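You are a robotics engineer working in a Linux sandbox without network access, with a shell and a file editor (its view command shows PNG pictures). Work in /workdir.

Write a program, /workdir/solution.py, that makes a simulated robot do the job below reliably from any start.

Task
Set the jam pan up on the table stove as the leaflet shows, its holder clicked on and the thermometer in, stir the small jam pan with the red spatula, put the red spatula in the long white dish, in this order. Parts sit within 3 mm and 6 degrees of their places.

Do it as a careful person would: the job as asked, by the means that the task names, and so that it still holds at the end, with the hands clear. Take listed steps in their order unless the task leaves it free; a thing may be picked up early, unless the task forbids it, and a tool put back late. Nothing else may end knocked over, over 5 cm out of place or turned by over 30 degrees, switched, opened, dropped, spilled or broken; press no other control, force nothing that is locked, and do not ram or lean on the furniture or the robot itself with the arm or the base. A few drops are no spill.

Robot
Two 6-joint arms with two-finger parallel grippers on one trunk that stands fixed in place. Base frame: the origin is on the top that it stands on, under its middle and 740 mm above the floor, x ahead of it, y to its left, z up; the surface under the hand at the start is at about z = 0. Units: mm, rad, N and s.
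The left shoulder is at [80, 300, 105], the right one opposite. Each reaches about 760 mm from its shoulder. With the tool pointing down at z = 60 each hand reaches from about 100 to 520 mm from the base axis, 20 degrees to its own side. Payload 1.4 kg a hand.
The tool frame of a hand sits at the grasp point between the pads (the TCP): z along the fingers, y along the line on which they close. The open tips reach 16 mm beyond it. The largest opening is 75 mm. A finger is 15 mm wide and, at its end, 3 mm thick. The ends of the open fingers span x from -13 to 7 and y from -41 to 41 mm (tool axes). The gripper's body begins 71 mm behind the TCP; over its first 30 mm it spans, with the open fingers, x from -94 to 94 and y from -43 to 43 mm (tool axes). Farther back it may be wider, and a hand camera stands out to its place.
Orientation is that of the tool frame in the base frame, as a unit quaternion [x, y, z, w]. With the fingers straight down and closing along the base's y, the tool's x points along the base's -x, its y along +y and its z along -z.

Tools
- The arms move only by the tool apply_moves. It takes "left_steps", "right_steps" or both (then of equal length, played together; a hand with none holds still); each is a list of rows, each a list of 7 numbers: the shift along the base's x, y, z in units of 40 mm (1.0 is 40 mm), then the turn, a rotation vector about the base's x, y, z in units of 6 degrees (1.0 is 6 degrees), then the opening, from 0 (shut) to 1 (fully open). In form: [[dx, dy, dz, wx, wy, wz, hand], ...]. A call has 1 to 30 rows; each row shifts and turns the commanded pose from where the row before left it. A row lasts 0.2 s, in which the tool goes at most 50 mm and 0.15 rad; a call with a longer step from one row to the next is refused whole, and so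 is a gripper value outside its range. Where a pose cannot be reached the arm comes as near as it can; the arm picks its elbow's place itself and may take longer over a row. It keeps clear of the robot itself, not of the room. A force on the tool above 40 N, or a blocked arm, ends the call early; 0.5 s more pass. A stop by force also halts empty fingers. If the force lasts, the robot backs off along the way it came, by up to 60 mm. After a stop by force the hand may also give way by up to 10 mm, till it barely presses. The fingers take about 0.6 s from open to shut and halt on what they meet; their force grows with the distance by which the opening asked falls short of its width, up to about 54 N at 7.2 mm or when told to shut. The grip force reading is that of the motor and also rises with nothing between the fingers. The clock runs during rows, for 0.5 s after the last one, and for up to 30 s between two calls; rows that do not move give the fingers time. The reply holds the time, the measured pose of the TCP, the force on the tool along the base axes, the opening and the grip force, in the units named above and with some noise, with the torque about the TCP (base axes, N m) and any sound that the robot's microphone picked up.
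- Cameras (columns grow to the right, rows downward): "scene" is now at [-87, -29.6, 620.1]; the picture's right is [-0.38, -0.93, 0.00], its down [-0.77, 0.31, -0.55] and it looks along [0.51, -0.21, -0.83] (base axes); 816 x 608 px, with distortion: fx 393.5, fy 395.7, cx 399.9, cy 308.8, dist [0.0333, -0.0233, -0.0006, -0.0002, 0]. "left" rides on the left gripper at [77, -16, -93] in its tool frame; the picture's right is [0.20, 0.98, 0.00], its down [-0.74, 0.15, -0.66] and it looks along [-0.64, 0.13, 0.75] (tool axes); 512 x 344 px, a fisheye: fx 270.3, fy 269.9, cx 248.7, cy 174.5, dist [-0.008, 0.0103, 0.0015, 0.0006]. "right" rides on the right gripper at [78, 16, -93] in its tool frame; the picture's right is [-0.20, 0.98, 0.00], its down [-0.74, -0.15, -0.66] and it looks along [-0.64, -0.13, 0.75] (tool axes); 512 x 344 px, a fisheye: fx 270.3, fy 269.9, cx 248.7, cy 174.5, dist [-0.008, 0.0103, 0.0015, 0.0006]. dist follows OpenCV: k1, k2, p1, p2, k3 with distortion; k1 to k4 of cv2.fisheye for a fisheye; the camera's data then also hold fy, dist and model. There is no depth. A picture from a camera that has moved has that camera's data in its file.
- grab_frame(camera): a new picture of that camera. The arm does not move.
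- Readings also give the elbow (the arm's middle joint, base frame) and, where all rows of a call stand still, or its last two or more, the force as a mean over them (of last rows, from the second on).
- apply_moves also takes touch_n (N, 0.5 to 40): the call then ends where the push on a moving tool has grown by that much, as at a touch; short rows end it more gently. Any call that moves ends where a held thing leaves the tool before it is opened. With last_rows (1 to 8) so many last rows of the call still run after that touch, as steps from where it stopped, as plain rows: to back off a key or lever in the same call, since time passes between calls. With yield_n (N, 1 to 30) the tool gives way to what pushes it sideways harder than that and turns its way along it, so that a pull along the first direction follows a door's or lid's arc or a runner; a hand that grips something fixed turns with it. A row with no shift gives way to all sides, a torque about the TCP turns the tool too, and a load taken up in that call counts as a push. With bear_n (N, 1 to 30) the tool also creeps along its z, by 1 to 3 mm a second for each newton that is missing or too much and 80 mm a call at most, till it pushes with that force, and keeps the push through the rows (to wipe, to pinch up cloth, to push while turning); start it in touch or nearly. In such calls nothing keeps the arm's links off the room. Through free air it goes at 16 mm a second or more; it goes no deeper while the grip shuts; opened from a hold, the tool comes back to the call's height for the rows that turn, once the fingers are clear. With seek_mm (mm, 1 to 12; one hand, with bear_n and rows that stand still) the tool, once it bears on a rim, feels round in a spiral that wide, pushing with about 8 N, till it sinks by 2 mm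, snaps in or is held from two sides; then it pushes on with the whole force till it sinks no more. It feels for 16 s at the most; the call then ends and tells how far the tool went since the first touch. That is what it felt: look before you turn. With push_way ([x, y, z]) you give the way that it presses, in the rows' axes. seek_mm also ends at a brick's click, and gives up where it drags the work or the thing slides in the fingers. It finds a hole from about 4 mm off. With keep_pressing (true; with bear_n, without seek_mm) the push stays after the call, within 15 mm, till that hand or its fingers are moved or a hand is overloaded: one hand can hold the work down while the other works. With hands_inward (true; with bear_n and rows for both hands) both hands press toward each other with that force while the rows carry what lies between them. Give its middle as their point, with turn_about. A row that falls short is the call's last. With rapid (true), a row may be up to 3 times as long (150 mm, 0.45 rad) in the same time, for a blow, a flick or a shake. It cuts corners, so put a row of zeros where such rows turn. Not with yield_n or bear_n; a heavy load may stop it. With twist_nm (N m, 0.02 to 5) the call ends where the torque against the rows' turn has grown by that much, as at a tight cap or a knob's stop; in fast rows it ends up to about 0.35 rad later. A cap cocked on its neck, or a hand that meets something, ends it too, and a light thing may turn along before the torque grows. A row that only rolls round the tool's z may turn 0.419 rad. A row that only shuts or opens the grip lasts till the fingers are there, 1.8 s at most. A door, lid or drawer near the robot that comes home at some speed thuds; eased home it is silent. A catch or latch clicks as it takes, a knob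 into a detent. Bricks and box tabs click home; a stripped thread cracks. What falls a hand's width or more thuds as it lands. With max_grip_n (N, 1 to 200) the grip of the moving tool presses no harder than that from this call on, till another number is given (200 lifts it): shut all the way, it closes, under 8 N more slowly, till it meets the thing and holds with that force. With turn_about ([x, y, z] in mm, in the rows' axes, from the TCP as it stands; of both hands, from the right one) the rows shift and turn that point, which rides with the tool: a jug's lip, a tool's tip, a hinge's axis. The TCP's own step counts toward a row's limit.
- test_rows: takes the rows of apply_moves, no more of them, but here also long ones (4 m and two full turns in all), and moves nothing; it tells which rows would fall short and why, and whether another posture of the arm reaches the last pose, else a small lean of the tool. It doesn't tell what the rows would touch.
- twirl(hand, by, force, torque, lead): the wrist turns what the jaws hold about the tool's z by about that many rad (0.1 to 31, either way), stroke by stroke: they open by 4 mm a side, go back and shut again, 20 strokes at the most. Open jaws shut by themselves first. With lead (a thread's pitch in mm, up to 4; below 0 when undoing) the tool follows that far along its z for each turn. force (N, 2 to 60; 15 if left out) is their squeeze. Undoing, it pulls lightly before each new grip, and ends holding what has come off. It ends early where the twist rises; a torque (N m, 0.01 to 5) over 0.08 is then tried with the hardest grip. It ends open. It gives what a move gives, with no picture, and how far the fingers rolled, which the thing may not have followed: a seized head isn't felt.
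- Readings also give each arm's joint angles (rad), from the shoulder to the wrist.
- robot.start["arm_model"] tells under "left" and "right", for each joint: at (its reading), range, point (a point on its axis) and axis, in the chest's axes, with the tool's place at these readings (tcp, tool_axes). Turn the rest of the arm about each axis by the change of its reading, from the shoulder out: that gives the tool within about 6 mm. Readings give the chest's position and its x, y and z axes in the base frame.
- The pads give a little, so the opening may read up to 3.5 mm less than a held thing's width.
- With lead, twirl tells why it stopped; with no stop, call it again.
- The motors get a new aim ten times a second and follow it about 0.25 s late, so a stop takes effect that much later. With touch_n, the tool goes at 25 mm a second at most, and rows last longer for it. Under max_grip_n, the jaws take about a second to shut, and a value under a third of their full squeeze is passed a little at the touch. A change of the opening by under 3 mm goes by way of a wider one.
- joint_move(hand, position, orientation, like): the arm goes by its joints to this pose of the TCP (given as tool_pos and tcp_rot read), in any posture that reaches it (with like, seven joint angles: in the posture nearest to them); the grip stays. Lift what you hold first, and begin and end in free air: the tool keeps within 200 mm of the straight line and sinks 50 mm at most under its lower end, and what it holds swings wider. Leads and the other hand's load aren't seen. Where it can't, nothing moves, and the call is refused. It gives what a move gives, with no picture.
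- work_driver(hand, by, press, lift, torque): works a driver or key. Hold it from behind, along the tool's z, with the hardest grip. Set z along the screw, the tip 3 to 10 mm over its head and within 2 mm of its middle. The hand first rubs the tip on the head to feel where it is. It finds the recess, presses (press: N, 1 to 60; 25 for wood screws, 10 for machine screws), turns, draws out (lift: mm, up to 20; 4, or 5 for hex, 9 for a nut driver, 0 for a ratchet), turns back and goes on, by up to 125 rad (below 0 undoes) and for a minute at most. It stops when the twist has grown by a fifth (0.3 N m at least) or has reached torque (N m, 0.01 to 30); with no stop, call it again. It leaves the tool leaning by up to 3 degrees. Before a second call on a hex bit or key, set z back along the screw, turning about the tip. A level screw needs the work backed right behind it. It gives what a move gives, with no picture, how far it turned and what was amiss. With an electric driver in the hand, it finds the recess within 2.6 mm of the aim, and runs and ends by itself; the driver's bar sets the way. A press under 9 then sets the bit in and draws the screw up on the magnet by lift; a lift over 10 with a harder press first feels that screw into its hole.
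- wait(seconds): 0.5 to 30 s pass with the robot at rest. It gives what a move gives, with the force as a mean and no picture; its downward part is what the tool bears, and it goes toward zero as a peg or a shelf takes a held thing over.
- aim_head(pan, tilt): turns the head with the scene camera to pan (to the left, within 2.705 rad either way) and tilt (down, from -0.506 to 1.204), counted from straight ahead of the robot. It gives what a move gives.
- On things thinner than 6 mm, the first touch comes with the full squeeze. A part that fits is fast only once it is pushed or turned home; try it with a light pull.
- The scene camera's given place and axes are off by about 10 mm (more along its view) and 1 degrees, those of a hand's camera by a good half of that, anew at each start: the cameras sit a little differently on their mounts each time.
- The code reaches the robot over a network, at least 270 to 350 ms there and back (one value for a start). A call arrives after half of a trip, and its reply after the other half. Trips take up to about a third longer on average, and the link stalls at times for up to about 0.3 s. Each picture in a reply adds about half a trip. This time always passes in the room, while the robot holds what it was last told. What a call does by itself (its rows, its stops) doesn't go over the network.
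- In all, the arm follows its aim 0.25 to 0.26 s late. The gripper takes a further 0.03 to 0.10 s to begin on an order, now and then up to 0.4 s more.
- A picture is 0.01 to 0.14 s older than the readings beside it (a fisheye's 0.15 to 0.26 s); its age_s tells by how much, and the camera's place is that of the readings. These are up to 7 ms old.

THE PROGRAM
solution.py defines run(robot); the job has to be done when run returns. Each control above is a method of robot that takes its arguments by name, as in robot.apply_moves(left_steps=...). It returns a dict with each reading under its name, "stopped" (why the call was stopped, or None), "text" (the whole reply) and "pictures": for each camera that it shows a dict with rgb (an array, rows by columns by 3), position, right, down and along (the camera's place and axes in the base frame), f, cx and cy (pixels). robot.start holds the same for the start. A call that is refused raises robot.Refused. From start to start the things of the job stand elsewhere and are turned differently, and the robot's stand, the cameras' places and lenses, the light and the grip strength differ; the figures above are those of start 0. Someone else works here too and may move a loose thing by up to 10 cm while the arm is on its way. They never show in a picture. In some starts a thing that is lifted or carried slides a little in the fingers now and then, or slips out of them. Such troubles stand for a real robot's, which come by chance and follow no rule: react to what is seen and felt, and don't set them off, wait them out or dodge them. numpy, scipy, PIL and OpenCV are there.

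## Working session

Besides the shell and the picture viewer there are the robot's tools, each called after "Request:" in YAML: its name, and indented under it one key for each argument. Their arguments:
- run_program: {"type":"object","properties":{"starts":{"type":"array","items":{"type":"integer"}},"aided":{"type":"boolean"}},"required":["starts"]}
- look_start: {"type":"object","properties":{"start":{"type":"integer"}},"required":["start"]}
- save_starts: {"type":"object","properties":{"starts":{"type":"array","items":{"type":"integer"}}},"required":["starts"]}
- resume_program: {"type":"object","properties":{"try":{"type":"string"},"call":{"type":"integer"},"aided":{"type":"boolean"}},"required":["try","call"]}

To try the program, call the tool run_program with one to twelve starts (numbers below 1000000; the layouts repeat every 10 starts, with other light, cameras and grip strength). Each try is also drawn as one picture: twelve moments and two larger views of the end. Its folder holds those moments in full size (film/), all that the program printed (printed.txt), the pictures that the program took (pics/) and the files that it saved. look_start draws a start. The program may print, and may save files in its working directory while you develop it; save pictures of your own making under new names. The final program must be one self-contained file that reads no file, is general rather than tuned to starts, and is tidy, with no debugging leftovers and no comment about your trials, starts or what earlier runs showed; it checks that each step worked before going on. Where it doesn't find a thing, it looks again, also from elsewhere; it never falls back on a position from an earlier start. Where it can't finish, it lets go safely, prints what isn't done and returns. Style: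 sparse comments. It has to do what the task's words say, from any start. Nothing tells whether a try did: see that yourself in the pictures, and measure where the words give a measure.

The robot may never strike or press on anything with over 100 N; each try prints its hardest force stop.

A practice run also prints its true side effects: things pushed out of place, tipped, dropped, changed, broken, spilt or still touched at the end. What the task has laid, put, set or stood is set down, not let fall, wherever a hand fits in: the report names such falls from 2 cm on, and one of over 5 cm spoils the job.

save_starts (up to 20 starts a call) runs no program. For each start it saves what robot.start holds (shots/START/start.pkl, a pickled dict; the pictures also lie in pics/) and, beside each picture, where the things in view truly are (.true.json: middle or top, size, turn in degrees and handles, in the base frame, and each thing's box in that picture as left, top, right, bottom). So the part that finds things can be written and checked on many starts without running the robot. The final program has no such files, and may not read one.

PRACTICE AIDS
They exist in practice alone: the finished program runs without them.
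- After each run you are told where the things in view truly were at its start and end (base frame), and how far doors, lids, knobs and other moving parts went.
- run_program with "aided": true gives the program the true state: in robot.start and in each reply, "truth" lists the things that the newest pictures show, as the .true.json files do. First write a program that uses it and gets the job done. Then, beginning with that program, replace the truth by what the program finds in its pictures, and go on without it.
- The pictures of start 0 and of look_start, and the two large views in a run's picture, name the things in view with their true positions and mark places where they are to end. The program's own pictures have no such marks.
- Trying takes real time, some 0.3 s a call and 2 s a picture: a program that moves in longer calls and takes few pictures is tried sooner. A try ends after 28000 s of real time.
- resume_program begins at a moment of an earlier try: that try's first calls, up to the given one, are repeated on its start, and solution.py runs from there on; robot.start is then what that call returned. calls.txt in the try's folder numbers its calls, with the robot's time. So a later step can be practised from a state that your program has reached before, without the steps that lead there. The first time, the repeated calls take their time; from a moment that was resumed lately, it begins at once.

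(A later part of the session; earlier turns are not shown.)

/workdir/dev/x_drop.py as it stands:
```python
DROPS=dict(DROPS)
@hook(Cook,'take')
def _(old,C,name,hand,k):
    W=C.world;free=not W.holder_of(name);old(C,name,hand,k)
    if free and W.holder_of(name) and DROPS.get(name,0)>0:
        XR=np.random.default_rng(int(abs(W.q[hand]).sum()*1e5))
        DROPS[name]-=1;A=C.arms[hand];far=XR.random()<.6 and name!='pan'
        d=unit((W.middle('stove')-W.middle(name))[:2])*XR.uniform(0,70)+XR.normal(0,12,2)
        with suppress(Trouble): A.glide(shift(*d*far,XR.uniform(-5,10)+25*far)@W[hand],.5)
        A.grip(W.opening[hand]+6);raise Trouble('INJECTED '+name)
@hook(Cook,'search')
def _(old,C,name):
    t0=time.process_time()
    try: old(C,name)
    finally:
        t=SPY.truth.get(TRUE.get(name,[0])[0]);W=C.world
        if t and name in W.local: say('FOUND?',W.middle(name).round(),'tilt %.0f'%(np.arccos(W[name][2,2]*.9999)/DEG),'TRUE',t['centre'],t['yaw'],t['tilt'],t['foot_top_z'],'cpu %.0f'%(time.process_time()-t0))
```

```bash
cd /workdir; cat src/p7_job.py
```

```text
# The job

CAMERAS = ("scene", *SIDE)
LANDMARKS = ("stove", "support", "pan")
SURVEY = np.radians([(-20, -18, 98, 80, 95, 20), (5, -10, 90, 80, 90, 0), (30, -18, 98, 80, 85, -20)])
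# base: what a place is on; heights: the stages in which a thing goes down into it, the last one beyond it;
# aim: how near it has to be before that; play: how far aside and how much higher it may come to rest;
# stride: how far aside the next try is aimed where it doesn't go in.
Seat = namedtuple("Seat", "base poses heights aim play stride", defaults=[1.2])
GROPING = np.array([(0, 0), (1, 0), (-1, 0), (0, 0.7), (0, -0.7), (2, 0), (-2, 0)])
SEATS = {
    "crown": Seat("stove", lifted(PLATE), (21, -2), 0.9, (3, 4)),
    "lid": Seat("crown", shift(z=10.2) @ turn(UP, circle(24)), (11, -1.5), 0.9, (2.6, 4.5)),
    "support": Seat("stove", shift(z=PLATE) @ turn(UP, circle(4) + PI / 4), (8, -2), 0.9, (1.5, 3.5)),
    "pan": Seat("stove", lifted(PLATE + 36.1), (10, -3), 0.9, (1.2, 3.5)),
    "holder": Seat("pan", shift(0, 67.8) @ lifted(59), (20, 7, -2), 0.8, (4, 7), 1.7),
    "thermometer": Seat("holder", shift(0, -6.35, -54.7) @ turn(UP, circle(2)), (90, 68, -1), 1.1, (5, 5), 3.5)}
UPRIGHT = shift(0, -2, 10) @ turn(UP, np.radians([*range(-30, 31, 10), *range(150, 211, 10)]))
ROUND = shift(31 * np.cos(circle(24)), 31 * np.sin(circle(24)))
LAID = np.array([turn(UP, way) @ turn(X_AXIS, (pitch - 90) * DEG) @ turn(UP, face + roll * DEG) @ shift(z=-125)
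                 for way, pitch, face, roll in product((PI / 2, -PI / 2), (2, 4), (0, PI), range(-30, 31, 10))])
LAID_HEIGHTS = DISH_FLOOR + 1.5 - xf(LAID, MESH["spatula"].corners)[..., 2].min(1)
LAID = shift(z=LAID_HEIGHTS) @ LAID


class Cook:
    def __init__(self, robot):
        self.robot, self.world = robot, World(robot.start)
        self.planner, self.lost, self.reversal_votes = Planner(self.world), set(), -np.inf
        self.arms = {hand: Arm(robot, self.world, hand) for hand in SIDE}

    def picture(self, camera):
        return self.robot.grab_frame(camera=camera)["pictures"][camera]

    def snap(self, camera):
        return self.world.shot(camera, self.picture(camera))

    def look(self, cameras, names):
        """Measures things in new pictures; gives those that were seen."""
        seen = set()
        for shot in map(self.snap, cameras):
            fits = self.world.observe(shot, names)
            if "holder" in fits and self.reversal_votes > -2:
                self.reversal_votes += reversal_vote(self.world, shot)
            seen.update(fits)
        return seen

    def travel(self, hand, q):
        self.arms[hand].follow(self.planner.route(hand, q), 0.45 if "pan" in self.world.riders(hand) else 1)

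    def approach(self, hand, T):
        """Brings a hand to a pose; the other one makes room."""
        world, planner, other = self.world, self.planner, OTHER[hand]
        q = planner.within_limits(hand, world.reach(hand, T)[0])
        way = np.linspace(world.posture(hand), q, 7)[1:]
        if not world.riders(other) and planner.freedom(other, way)(world.posture(other)[None])[0] < 25:
            self.travel(other, planner.refuge(other, way))
        self.travel(hand, q)

    def watch(self, hand, point, distance=170, across=np.zeros(3)):
        """Turns an empty hand's camera on a point, if there is a way to do so."""
        if not self.world.riders(hand):
            self.arms[hand].jaws = 75
            for room in (24, 35, 50):
                try:
                    route = self.planner.route(hand, self.planner.lookout(hand, point, across, distance, room))
                except Trouble:
                    continue
                return self.arms[hand].follow(route)

    def sides(self, hand, point, distance, across=np.zeros(3), count=2):
        """Shows a point to a hand's camera from one side after another."""
        for _ in range(count):
            self.watch(hand, point, distance, across)
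            yield hand
            across = self.view_line(hand, point)

    def view_line(self, hand, point):
        return unit((point - self.world[hand + " camera"][:3, 3]) * [1, 1, 0])

    def survey(self):
        world, views = self.world, []
        for hand, arm in self.arms.items():
            arm.glide(shift(z=25) @ world[hand], free=False)
        for posture in SURVEY:
            for hand in SIDE:
                self.travel(hand, posture)
            views += [(camera, self.picture(camera), dict(world.q)) for camera in CAMERAS]
        for camera in CAMERAS:
            pictures = [picture for source, picture, _ in views if source == camera]
            world.gains[camera] = white_balance(pictures)
            if camera in SIDE:
                world.find_mount(camera, pictures)
        shots = [world.shot(*view) for view in views]
        for name in list(MESH)[:5]:
            locate(world, shots[::3], name)
        for shot in shots:
            world.observe(world.recall(shot))
        for name in MESH:
            if name not in world.local:
                locate(world, shots, name)
        review(world, shots, MESH)
        self.planner.map_room()
        for name in MESH:
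            if name not in world.local:
                self.search(name)

    def search(self, name):
        """Looks for a thing near where it was last and at first, then from other places and everywhere."""
        world, shots, former, spots, hunches = self.world, [], {}, [], []
        if name in self.planner.first:
            former[name] = world[name]
            spots = [xf(T, MESH[name].middle)[0] * [1, 1, 0] for T in (world[name], self.planner.first[name])]
            if name in SEATS and apart(world[name], self.place(name), MESH[name].skin) < 150:
                hunches.append(self.place(name))
            if name in GRIPS:
                world.drop(name)

        def examine(point, distance, near, *hunch):
            for hand in SIDE:
                spot = point if near else point * [1, SIDE[hand], 1]
                self.watch(hand, spot, distance, self.view_line(hand, spot) * bool(shots))
            shots[:] = shots[-3:] + [self.snap(camera) for camera in CAMERAS]
            return locate(world, shots, name, point if near else None, [*hunches, *hunch])

        sweep = [(380, aside, 0) for aside in (550, 300, 50, 450, 650, 150)]
        for i, point in enumerate(2 * spots + sweep):
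            score = examine(point + RANDOM.normal([0, 0, 50], 20), 220, i < 2 * len(spots))
            for _ in range(2):
                if 0 < score < 0.95:
                    score = examine(world.middle(name), 120 + MESH[name].radius, True, world[name])
            if score:
                break
        else:
            raise Trouble(f"the {name} is nowhere to be seen")
        if name == "holder" and former:
            self.reversal_votes = 0.0
        review(world, shots, [name], former)
        self.planner.map_room()

    def recover(self, trouble):
        """Gets the hands free after a mishap, and finds what has gone astray."""
        world, lost = self.world, self.lost
        if isinstance(trouble, Lost):
            lost.add(trouble.name)
        self.planner.meetings.clear()
        self.planner.variety += 0.5
        for hand, arm in self.arms.items():
            for name in world.riders(hand)[:1]:
                with suppress(Trouble):
                    arm.grip(0, GRIPS[name].force)
                if world.opening[hand] < EMPTY:
                    world.drop(name)
                    lost.add(name)
                    self.release(hand, GRIPS[name].opening)
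                elif name in lost:
                    world.loosen(name, 6, 12)
                    self.look([hand, "scene", OTHER[hand]], [name])
                    lost.remove(name)
        for name in [name for name in MESH if name in lost]:
            if world.parent[name]:
                self.search("stove")
            if not world.parent[name] or name not in self.inspect(name):
                self.search(name)
            lost.remove(name)

    def persist(self, step):
        self.planner.variety = 0.0
        for attempt in range(8):
            try:
                if attempt:
                    self.recover(last)
                return step()
            except Exception as trouble:
                last = trouble
        raise last

    def steer(self, hand, target, look, points, tolerance, weights=(1, 1, 1)):
        """Moves and looks by turns till points on the tool are where a target pose has them."""
        arm, start, lead = self.arms[hand], self.world[hand], self.arms[hand].lead.copy()

        def error():
            return apart(self.world[hand], target(), points, weights)

        for attempt, trial in product(range(5), range(4)):
            if error() > 4:
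                arm.glide(target())
                if arm.held_back(target()):
                    break
            elif error() > tolerance * (0.85 + 0.15 * (attempt + trial)):
                arm.nudge(target())
            if trial == 3:
                look()
                if error() < tolerance * (1.25 + 0.2 * attempt):
                    return
        arm.lead = lead
        arm.glide(start)
        raise Trouble(f"the {hand} hand does not get to its aim")

    def sight(self, names, cameras, helpers=()):
        """Looks with some cameras, and with the others too till all named things have been seen."""
        missing = set(names) - self.look(cameras, [*names, *helpers])
        for camera in CAMERAS:
            if missing and camera not in cameras:
                missing -= self.look([camera], [*names, *helpers])
        if missing:
            raise Lost(min(missing, key=names.index))

    def take(self, name, hand, k):
        world, arm, grip = self.world, self.arms[hand], GRIPS[name]
        giver, tips = world.holder_of(name), np.array([(0, -20, 12), (0, 20, 12)])

        def look(close=False):
            before = target(0)()
            if close:
                self.look([hand], [name])
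            else:
                self.sight([name], [hand])
            if apart(before, target(0)(), tips) > 12:
                arm.glide(world[hand] @ BACK_OFF)
                raise Trouble(f"the {name} has moved between the fingers")

        def target(back):
            return lambda: world[name] @ grip.grasps[k] @ shift(z=-back)

        arm.jaws = min(grip.widths[k] + 22, 75)
        self.approach(hand, target(55)())
        self.sight([name], [hand])
        if apart(world[hand], target(55)(), tips) > 30:
            return
        self.planner.failures[name][k] += 1
        self.steer(hand, target(25), look, tips, 2.5)
        lead = arm.lead.copy()
        self.steer(hand, target(0), partial(look, True), tips, 1.2)
        arm.lead = lead
        arm.grip(0, grip.force)
        if abs(world.opening[hand] + 0.5 - grip.widths[k]) > 4.5 or world.opening[hand] < EMPTY:
            self.release(hand, grip.opening)
            raise Lost(name)
        self.planner.failures[name][k] -= 1
        world.attach(name, hand, 1.5, 2)
        world.fallen.discard(name)
        if giver:
            self.release(giver)
        else:
            lifts = lifted(*range(30, 130, 10))
            room = self.planner.clearance(xf_balls(lifts @ world[name], dots(MESH[name].skin)), world.riders(hand))
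            arm.bearing = grip.weight
            arm.glide(lifts[np.argmax(room > 8)] @ world[hand], 0.3)
        world.loosen(name, 1, 2)
        self.sight([name], [hand])

    def release(self, hand, opening=None):
        arm = self.arms[hand]
        arm.bearing = 0
        arm.grip(opening or min(self.world.opening[hand] + 20, 75))
        ways = lifted(0, 0, 30, 45, 0, 0) @ self.world[hand] @ lifted(-45, -32, -20, 0, -18, -5)
        arm.glide(ways[self.world.reach(hand, ways)[1].clip(None, -0.03).argmax()])

    def put(self, name, hand, seat, k):
        """Sets a held thing down at a place on a base; where it doesn't go in, lifts it and aims anew."""
        world, arm, other, base, place = self.world, self.arms[hand], OTHER[hand], seat.base, seat.poses[k]
        heights = xf(place, MESH[name].skin)[:, 2]
        foot = MESH[name].skin[heights < heights.min() + 12]
        watched = base and name in ("pan", "holder", "thermometer")

        def look(wanted=()):
            if base == "dish":
                self.sight([base], [hand])
            elif not base:
                self.look([hand], [name])
            else:
                world.loosen(name, 0.2, 0.2)
                self.sight([*wanted, base], SIDE if watched else [hand], [name, *LANDMARKS])

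        def target(height):
            return shift(*drift + offset, height) @ world[base] @ place @ inv(world.local[name])

        drift, offset, rise, lowest, misses = np.zeros(2), np.zeros(2), seat.heights[0], -np.inf, 0
        self.approach(hand, target(rise + 15))
        world.clicked &= name != "holder"
        world.loosen(name, 1, 1)
        if watched:
            self.look(["scene"], [name, base, *LANDMARKS])
            for _ in self.sides(other, world.middle(base) + 25 * UP, 150 + 0.8 * MESH[base].radius, world[base][:3, 0]):
                look([name])
        else:
            look([name])
        u, v = unit((world[base] @ place - world[(other if watched else hand) + " camera"])[:2, 3])
        for attempt in range(len(GROPING)):
            offset = seat.stride * GROPING[misses] @ [[u, v], [-v, u]]
            self.steer(hand, partial(target, rise), look, xf(world.local[name], foot), seat.aim, (1, 1, 0.4))
            for height in seat.heights[1:]:
                arm.glide(target(max(height, lowest)), 0.25, False)
                world.loosen(name, 0.5, 0.5)
                look()
                error = self.misfit(name, world[base] @ place)
                blocked = error[2] > (height + 4.5 if height > 0 else seat.play[1])
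                if blocked:
                    break
            if name == "holder" and world.clicked or not blocked and norm(error[:2] - offset) < seat.play[0] * (1 + 0.2 * attempt):
                break
            if blocked:
                misses += 1
            elif name == "pan" and norm(error[:2]) > 2.5 and lowest < error[2] - 2.5:
                lowest = error[2] - 1.5
            else:
                drift -= 0.4 * error[:2].clip(-2.5, 2.5)
            arm.glide(shift(z=rise - error[2]) @ world[hand], 0.3, False)
        else:
            raise Trouble(f"the {name} does not go down into its place")
        if base == "pan":
            self.click(arm, target(seat.heights[-1]))
        world.attach(name, base, 0.7, 1)
        self.release(hand)
        look([name])

    def click(self, arm, T):
        """Presses harder and harder till the holder snaps on, and a little inward, so that the pan doesn't tip."""
        world, start = self.world, self.world[arm.hand]
        inward, lean = -world["pan"][:2, 1], np.zeros(2)
        for newtons in (5, 8, 10, 12, 14, 16, 18, 21, 24):
            if not world.clicked:
                arm.bearing = -newtons
                arm.glide(shift(*lean + 0.12 * newtons * inward) @ T, free=False)
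                lean += 0.7 * (start - world[arm.hand])[:2, 3]
        arm.bearing = -2
        arm.glide(shift(z=-2) @ start, free=False)
        if not world.clicked:
            arm.bearing = 0
            arm.glide(shift(z=20) @ start, free=False)
            raise Trouble("the holder does not click on")

    def place(self, name):
        """The nearest of the poses in which a part sits right."""
        world, seat = self.world, SEATS[name]
        return min(world[seat.base] @ seat.poses, key=lambda T: norm(T - world[name]))

    def misfit(self, name, place):
        """How far a thing's middle is from that of its place, and how it is turned against it, in the base's axes."""
        return np.r_[self.world.middle(name) - xf(place, MESH[name].middle)[0], six(self.world[name] @ inv(place))[3:]]

    def seated(self, name, leeway=0.0):
        """Whether a part is in its place; one that lies flat there is known to have the place's height."""
        world, seat = self.world, SEATS[name]
        if world.parent[name] != seat.base or name == "holder" and not world.clicked:
            return False
        error = self.misfit(name, self.place(name))
        if seat.base in ("pan", "holder"):
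            return norm(error[:3]) < (6.5 if name == "thermometer" else 4.5) + leeway and norm(error[3:]) < 6 * DEG
        if abs(error[2]) > 3.5 or norm(error[3:5]) * MESH[name].radius > 3:
            return False
        world.correct(seat.base, name, inv(world[seat.base]) @ self.place(name), np.diag([0, 0, 5, 1e5, 1e5, 0]))
        error = self.misfit(name, self.place(name))
        return norm(error[:2]) < (1.8 if name == "pan" else 2.5) + leeway and (name == "lid" or abs(error[5]) < 4 * DEG)

    def inspect(self, name):
        """Measures a seated part from several sides; gives the things that were seen."""
        world, seen = self.world, set()
        spot, distance = world.middle(name) + 15 * UP, 130 + 1.3 * MESH[name].radius
        hands = sorted((hand for hand in SIDE if not world.riders(hand)), key=lambda hand: -SIDE[hand] * spot[1])
        names = [name, SEATS[name].base, *LANDMARKS, *world.riders(name)]
        world.loosen(name, 1, 1)
        for hand, count in zip(hands, (2, 1)):
            seen |= self.look(self.sides(hand, spot, distance, count=count), names)
        return seen | self.look(["scene"], names)

    def bring(self, name, goal, afterwards=None):
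        """Takes a thing and changes grasps till a goal is in reach; gives the hand and the goal's index."""
        for _ in range(12):
            if name == "holder" and self.reversal_votes > 0:
                self.world.attach(name, self.world.parent[name], 1, 2, REVERSAL)
                self.reversal_votes *= -1
            kind, hand, k, place = self.planner.plan(name, goal(), afterwards)
            if kind == "finish":
                return hand, k
            if kind == "take":
                self.take(name, hand, k)
            elif kind == "rest":
                self.put(name, hand, Seat(None, [place], (12, -3), 4, (10, 12)), 0)
            else:
                self.approach(hand, place @ inv(self.world.local[name]))
                self.take(name, OTHER[hand], k)
        raise Trouble(f"the {name} does not come into the right grasp")

    def fit(self, name):
        world, seat = self.world, SEATS[name]
        if not self.seated(name):
            hand, k = self.bring(name, lambda: Places(world[seat.base] @ seat.poses, 0, lifted(0, seat.heights[0] + 10)))
            self.put(name, hand, seat, k)
        if not self.seated(name) and name not in self.inspect(name):
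            raise Lost(name)
        if not self.seated(name):
            raise Trouble(f"the {name} does not sit right")

    def check_pan(self, leeway=0.0):
        self.inspect("pan")
        if not self.seated("pan", leeway):
            self.fit("pan")
            self.inspect("pan")
            self.fit("pan")
        if not self.world.clicked:
            self.fit("holder")

    def in_dish(self):
        return Places(self.world["dish"] @ LAID, 0.15 * (LAID_HEIGHTS - 10), lifted(0, 30))

    def stir(self):
        world, skin = self.world, MESH["spatula"].skin
        costs, sweep = 6 * UPRIGHT[:, 0, 1] ** 2, np.r_[ROUND[::3], lifted(90)]
        hand, k = self.bring("spatula", lambda: Places(world["pan"] @ UPRIGHT, costs, sweep), self.in_dish())
        arm = self.arms[hand]

        def tool(offset):
            return world["pan"] @ offset @ UPRIGHT[k] @ inv(world.local["spatula"])

        def look():
            self.sight(["spatula", "pan"], [OTHER[hand], "scene"], ["stove"])

        self.approach(hand, tool(shift(z=90)))
        world.loosen("spatula", 1, 1)
        for _ in self.sides(OTHER[hand], world.middle("pan") + 100 * UP, 220, world["spatula"][:3, :2] @ [0.7, 0.7]):
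            look()
        self.steer(hand, lambda: tool(shift(z=70)), look, xf(world.local["spatula"], skin[skin[:, 2] < 10]), 3)
        ring = self.planner.within_limits(hand, world.reach(hand, tool(ROUND))[0])
        arm.glide(tool(shift()), free=False)
        arm.follow(np.tile(ring, (8, 1)), 0.3, False)
        arm.glide(tool(shift()), free=False)
        arm.glide(tool(shift(z=90)))
        cameras = chain(["scene"], self.sides(OTHER[hand], world.middle("pan"), 220, count=3))
        if not any(jam_is_plain(world, self.snap(camera)) for camera in cameras):
            raise Trouble("the sugar is not stirred in")

    def lay(self):
        world = self.world
        if not self.lies_in_dish():
            hand, k = self.bring("spatula", self.in_dish)
            self.put("spatula", hand, Seat("dish", LAID, (18, 0), 3, (8, 10)), k)
        blade = xf(world["spatula"], 40 * UP)[0]
        hand = min(SIDE, key=lambda hand: norm(world[hand][:3, 3] - blade))
        if all(red_in_dish(world, self.snap(camera)) < 1700 for camera in self.sides(hand, blade, 200, count=4)):
            world.drop("spatula")
            raise Lost("spatula")

    def lies_in_dish(self):
        ends = xf(inv(self.world["dish"]) @ self.world["spatula"], MESH["spatula"].middle * [[0.1], [1.9]])
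        return not self.world.holder_of("spatula") and (np.abs(ends) < [140, 40, 45]).all()

    def withdraw(self):
        for hand in SIDE:
            self.travel(hand, self.planner.refuge(hand))

    def let_go(self, hand):
        """Sets down what a hand holds: at a free place or where it lay at first, else on what is under it."""
        world, planner = self.world, self.planner
        name = world.riders(hand)[0]
        places = Places(np.r_[[planner.first[name]], planner.table_stops(name).poses], 0, lifted(0, 30))
        costs = planner.grasp_costs(hand, name, places, inv(world.local[name])[None])
        if np.isfinite(costs.min()):
            with suppress(Trouble):
                self.put(name, hand, Seat(None, places.poses, (20, -2), 3, (20, 20)), costs.argmin())
        if world.riders(hand):
            steps = lifted(*range(0, -400, -4))
            room = planner.clearance(xf_balls(steps @ world[hand], planner.carried(hand)), world.riders(hand))
            self.arms[hand].glide(steps[np.argmax(room < 3)] @ world[hand], free=False)
            world.attach(name, None, 3, 3)
            self.release(hand)


def run(robot):
    cook = Cook(robot)
    steps = [("find the parts", cook.survey), *((f"seat the {name}", partial(cook.fit, name)) for name in SEATS),
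             ("stir the jam", cook.stir), ("put the spatula in the dish", cook.lay),
             ("check the end state", partial(cook.check_pan, 1.2)), ("take the hands away", cook.withdraw)]
    steps.insert(6, ("check the pan's place", cook.check_pan))
    for i, (_, step) in enumerate(steps):
        try:
            cook.persist(step)
        except Exception as trouble:
            for hand in SIDE:
                if cook.world.riders(hand):
                    with suppress(Trouble):
                        cook.let_go(hand)
            print(f"Stopped because {trouble}. Not done: {', '.join(words for words, _ in steps[i:])}.")
            return
    print("Done: the stove is set up, the jam is stirred and the spatula lies in the dish.")
```

```bash
cd /workdir; cat src/p4_find.py; cat dev/mk.py; cat dev/s.sh; cat dev/sv2.py
```

```text
# Finding things

CELL, GRAIN = 50, 2.5
TABLE = np.stack(np.meshgrid(-100 + GRAIN * np.arange(9 * CELL), -1125 + GRAIN * np.arange(16 * CELL), indexing="ij"), -1)
REVERSAL = shift(z=28.4) @ turn(Y_AXIS, PI)


def ground(world, point, name):
    """The height of what a thing at a point would lie on."""
    if name in ("stove", "dish"):
        return 0.0
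    for other, top in (("stove", PLATE), ("dish", DISH_FLOOR)):
        if other in world.local and (np.abs(xf(inv(world[other]), point)[0]) < MESH[other].corners.max(0))[:2].all():
            return top
    return BOARD


def edge_maps(shot, height, paints):
    """Seen from straight above: how well each spot passes for the border of a paint, in each of 16 directions."""
    Q = xf(inv(shot.T), np.dstack([TABLE, np.full(TABLE.shape[:2], height)])[2::5, 2::5])
    size = TABLE.shape[1::-1]
    uv = shot.lens(Q)
    blind = ~shot.inside(Q) | shot.under_arm(Q) | shot.under_gripper(uv)
    blind = cv2.resize(np.uint8(blind), size, interpolation=cv2.INTER_NEAREST) > 0
    lab = cv2.remap(shot.lab, cv2.resize(np.float32(uv), size), None, cv2.INTER_LINEAR)
    contrast = cv2.morphologyEx(lab, cv2.MORPH_GRADIENT, np.ones((3, 3))) ** 2 @ np.ones(3, np.float32)
    contrast /= contrast + 30
    tones, maps = tone(lab), []
    for paint in paints:
        like = likeness(tones, *PAINTS[paint])
        down, across = (cv2.Sobel(like, -1, dx, 1 - dx, ksize=5) / 44 * contrast for dx in (0, 1))
        for a in circle(16):
            step = -np.cos(a) * down - np.sin(a) * across - np.abs(np.sin(a) * down - np.cos(a) * across) * 0.5
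            step = cv2.blur(cv2.dilate(np.sqrt(np.float32(step).clip(0, 1)), np.ones((3, 3))), (3, 3))
            maps.append(np.where(blind, 60, 255 * step).astype(np.uint8))
    return np.array(maps)


def guesses(world, shot, name, near):
    """Scored poses at which a thing's silhouette fits a picture."""
    mesh, eye, pad = MESH[name], shot.T[:3, 3], 2 * CELL
    paints = np.unique(mesh.paints)
    base = ground(world, np.zeros(3) if near is None else near, name)
    lying = [shift(z=PARTS[name].stand) @ rests(name)[0], *(shift(z=-2) @ rests(name) if name in world.fallen else [])]
    height = base + xf(lying[0], mesh.middle)[0, 2]
    maps = np.pad(edge_maps(shot, height, paints), ((0, 0), (pad, pad), (pad, pad)))
    windows = np.lib.stride_tricks.sliding_window_view(maps, (CELL, CELL), (1, 2))
    span = 2 * PI / PARTS[name].symmetry
    turns = np.concatenate([turn(UP, np.arange(0, span, 7 / mesh.radius)) @ T for T in lying])
    turns[:, :2, 3] -= xf(turns, mesh.middle[None])[:, 0, :2]
    found = []
    for i, j in product(range(CELL, 7 * CELL, CELL), range(2 * CELL, 14 * CELL, CELL)):
        centre = np.r_[TABLE[i + CELL // 2, j + CELL // 2], base]
        if near is not None and norm((centre - near)[:2]) > 230:
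            continue
        if unit(eye - centre)[2] < 0.3 or not shot.inside(xf(inv(shot.T), centre), -40)[0]:
            continue
        for T in shift(*centre) @ turns:
            P, D, N, paint = mesh.edge_points(xf(inv(T), eye)[0], 0.004, 110)
            rim = N.any(1)
            rays, D, N = xf(T, P[rim]) - eye, D[rim] @ T[:3, :3].T, N[rim] @ T[:3, :3].T
            at = (eye[:2] + rays[:, :2] * (height - eye[2]) / rays[:, 2:] - centre[:2]) / GRAIN
            at = np.rint(at).clip(-pad, pad).astype(int) + [i + pad, j + pad]
            out = np.cross(rays, D)
            out *= np.sign(np.sum(out * N, 1))[:, None]
            way = np.rint(np.arctan2(out[:, 1], out[:, 0]) * 8 / PI).astype(int) % 16
            score = windows[16 * np.searchsorted(paints, paint[rim]) + way, at[:, 0], at[:, 1]].sum(0, np.uint16)
            best = np.array(np.unravel_index(score.argmax(), score.shape))
            found.append((score.max() / rim.sum(), shift(*(best - CELL // 2) * GRAIN) @ T))
    found = sorted(found, key=lambda item: -item[0])[:40]
    rays = [xf(T, mesh.middle)[0] - eye for _, T in found]
    return [(score, shot, shift(*ray * (ground(world, eye + ray, name) - base) / ray[2]) @ T)
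            for (score, T), ray in zip(found, rays)]


def agreement(world, shots, name, T):
    """How well some pictures agree on a thing near a pose; with the refined pose and the best picture and fit."""
    trial, views = deepcopy(world), []
    trial.enter(name, T, 7, 300 / MESH[name].radius)
    for shot in shots:
        fit = trial.measure(trial.recall(shot), name, False)
        if fit:
            views.append((merit(name, fit, min), fit.cover ** 2, shot, fit))
            if merit(name, fit, min) > 0.6 and fit.cover > 0.3:
                trial.believe(shot, name, fit)
    total = sum(m * w for m, w, *_ in views) / (sum(w for _, w, *_ in views) + 0.2)
    return total, trial[name], *max(views, key=lambda view: view[0] * view[1], default=[])[2:]


def locate(world, shots, name, near=None, hunches=()):
    """Looks for a thing at some poses and all over some pictures, and enters it where they agree; tells how well."""
    skin, radius, fallen = MESH[name].skin, MESH[name].radius, name in world.fallen
    found = [guess for shot in shots for guess in guesses(world, world.recall(shot), name, near)]
    others = set(world.things()) - {name, "pan", "dish", *world.riders(name)}
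    tried, verdicts = [], [agreement(world, shots, name, T) for T in hunches]
    for _, shot, T in sorted(found, key=lambda guess: -guess[0]):
        if (any(apart(T, K, skin) < 0.3 * radius for K in tried)
                or any(np.mean(gap_to(other, xf(inv(world[other]) @ T, skin)) < 0) > 0.1 for other in others)):
            continue
        tried.append(T)
        verdicts.append(agreement(world, dict.fromkeys([shot, *shots]), name, T))
        certain = verdicts[-1][0] > 0.95 and name not in LONG and not fallen
        if certain or len(tried) > (30 if fallen else 10):
            break
    score, T, shot, fit = max((verdict for verdict in verdicts if verdict[0] > 0.66),
                              key=lambda verdict: verdict[0], default=(0, None, None, None))
    if score:
        world.enter(name, T, 15, 600 / radius)
        world.believe(world.recall(shot), name, fit)
    world.recall(shots[-1])
    return score


def colours(world, shot, name, spots, screens=()):
    """The colours of spots on a thing; NaN where they are hidden."""
    Q = xf(world.relative(shot.camera, name)[0], spots)
    uv = np.float32(shot.lens(Q))
    hidden = np.any([~shot.inside(Q), shot.under_arm(Q), shot.under_gripper(uv), *(behind(Q, tris) for tris in screens)], 0)
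    return np.where(hidden[:, None], np.nan, cv2.remap(shot.lab, uv[None], None, cv2.INTER_LINEAR)[0])


def red_in_dish(world, shot):
    """How many square millimetres of the dish's inside show red."""
    spots = np.array(list(product(range(-135, 136, 5), range(-40, 41, 5), [8])))
    return 25 * np.sum(likeness(tone(colours(world, shot, "dish", spots)), *PAINTS["red"]) > 0.4)


def jam_is_plain(world, shot):
    """Whether the jam is in view and shows no more sugar."""
    spots = np.array([(x, y, 25) for x, y in product(range(-36, 37, 3), repeat=2) if np.hypot(x, y) < 38])
    redness = tone(colours(world, shot, "pan", spots, world.screens(shot, None)))[:, 1]
    return np.mean(redness > 0.7) > max(0.87 * np.isfinite(redness).mean(), 0.35)


def notch_votes(world, shot):
    """How much the crown's top stands out from its neighbourhood, all round its edge."""
    probe = np.array(list(product(np.linspace(-4.5, 4.5, 13), (-22, -23.5, -25), [16.3])))
    spots = np.concatenate(xf(turn(UP, circle(72)), probe))
    colour = colours(world, shot, "crown", spots, world.screens(shot, "crown")).reshape(72, -1, 3).mean(1)
    votes = np.sum((colour - np.roll(colour, 5, 0)) * (colour - np.roll(colour, -5, 0)), 1)
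    return gaussian_filter1d(np.nan_to_num(votes).clip(0) ** 0.5, 1, mode="wrap")


def turn_votes(world, shot, name):
    """How much a picture speaks for each of the turns in which a thing's body looks the same."""
    if name == "crown":
        return notch_votes(world, shot)
    T, screens, votes = world.relative(shot.camera, name)[0], world.screens(shot, name), []
    for spin in turn(UP, circle(PARTS[name].symmetry)):
        outline = Outline(shot, MESH[name], T @ spin, screens, 2500)
        marked = np.isin(outline.paints, ["white", "black", "red"])
        r, quality = outline.offsets(1.5) if marked.any() else np.zeros((2, outline.count))
        votes.append(np.sum((quality * np.exp(-0.5 * (r / 1.3) ** 2) - 0.25)[marked]))
    return np.array(votes)


def reversal_vote(world, shot):
    """How much better the holder fits a picture when taken for upside down."""
    T, trace = world.relative(shot.camera, "holder")[0], world.tracer(shot, "holder")
    fits = [align(trace, guess, spread(1.5, 2)) for guess in (T @ REVERSAL, T)]
    return merit("holder", fits[0]) - merit("holder", fits[1]) if all(fits) else 0.0


def review(world, shots, names, former=None):
    """Refines things by pictures, and tells by knob, ribs and notch which way stove, pan and crown face."""
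    votes = {}
    for shot in shots:
        for name in {"stove", "pan", "crown"} & set(world.observe(world.recall(shot), names)):
            votes[name] = votes.get(name, 0) + turn_votes(world, shot, name)
    for name, tally in votes.items():
        spins = circle(len(tally))
        if name in (former or {}):
            tally = tally + 2 * np.cos(heading(world[name]) + spins - heading(former[name]))
        world.attach(name, world.parent[name], 0, 3 * (name == "crown"), turn(UP, spins[tally.argmax()]))


"""mk.py [stop=NAME] [resume=RUN:NAME] | final"""
import sys,glob
src=''.join(open(f).read() for f in sorted(glob.glob('/workdir/src/p*.py')))
a=dict(x.split('=') for x in sys.argv[1:] if '=' in x)
if 'final' not in sys.argv:
    order=['crown','lid','support','pan','holder','thermometer','stir','lay']
    res,skip=None,[]
    if 'resume' in a:
        r,n=a['resume'].split(':');res=f'/workdir/runs/{r}/state_{n}.pkl';skip=order[:order.index(n)]
        import pickle;print('call',pickle.load(open(res,'rb'))[3])
    src+=open('/workdir/dev/tail.py').read()+f"STOP={a.get('stop')!r}\nRESUME={res!r}\nSKIP={skip!r}\n"
    if 'drops' in a: a['extra']='x_drop.py';src+='DROPS=%r\n'%[(x.split(':')[0],int(x.split(':')[1])) for x in a['drops'].split(',')]
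    if 'extra' in a: src+=open('/workdir/dev/'+a['extra']).read()
compile(src,'s','exec');open('/workdir/solution.py','w').write(src);print(src.count('\n'),'lines')
#!/bin/bash
# s.sh run-prefix : condensed logs
for d in /workdir/runs/$1*; do echo "== $(basename $d)"; grep -E "${2:-SEATED|TROUBLE|FOUND|TEXT|Error|Stopped|Done|END|line [0-9]}" $d/printed.txt | grep -v "heard: snap" | sed "s/.*out of reach.*/out of reach/; s/(right hand): the held thing.*/SLIP/; s/(left hand): the held thing.*/SLIP/; s/ Not done.*//" | sed 's/  */ /g; s/\[ /[/g; s/\.\([] ]\)/\1/g; s/\.0\([],]\)/\1/g; s/np.int64//; s/SEATED //; s/^\([0-9]*\) [0-9]* /\1 /' | uniq | cut -c1-170; done
from sv1 import *
for run in sorted(os.path.basename(d) for p in sys.argv[1:] for d in glob.glob('/workdir/runs/'+p+'*')):
    world,shots=survey(run);t=time.time();O=load('007_start'+run[-1])[2]
    for name in list(MESH)[:5]: locate(world, shots[::3], name)
    for shot in shots: world.observe(world.recall(shot))
    for name in MESH:
        if name not in world.local: locate(world, shots, name)
    review(world, shots, MESH)
    out=[]
    for n in MESH:
        if n not in world.local: out.append(n+' MISSING');continue
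        d=norm(world.middle(n)-xf(O[n],MESH[n].middle));sym={'lid':999,'support':4,'dish':2}.get(n,1)
        a=abs(wrap(heading(world[n]@inv(O[n]))*sym))/sym/DEG
        if d>30 or a>8: out.append('%s %.0f %.0f'%(n,d,a))
    print(run,'%.0fs'%(time.time()-t),*out,flush=True)
```

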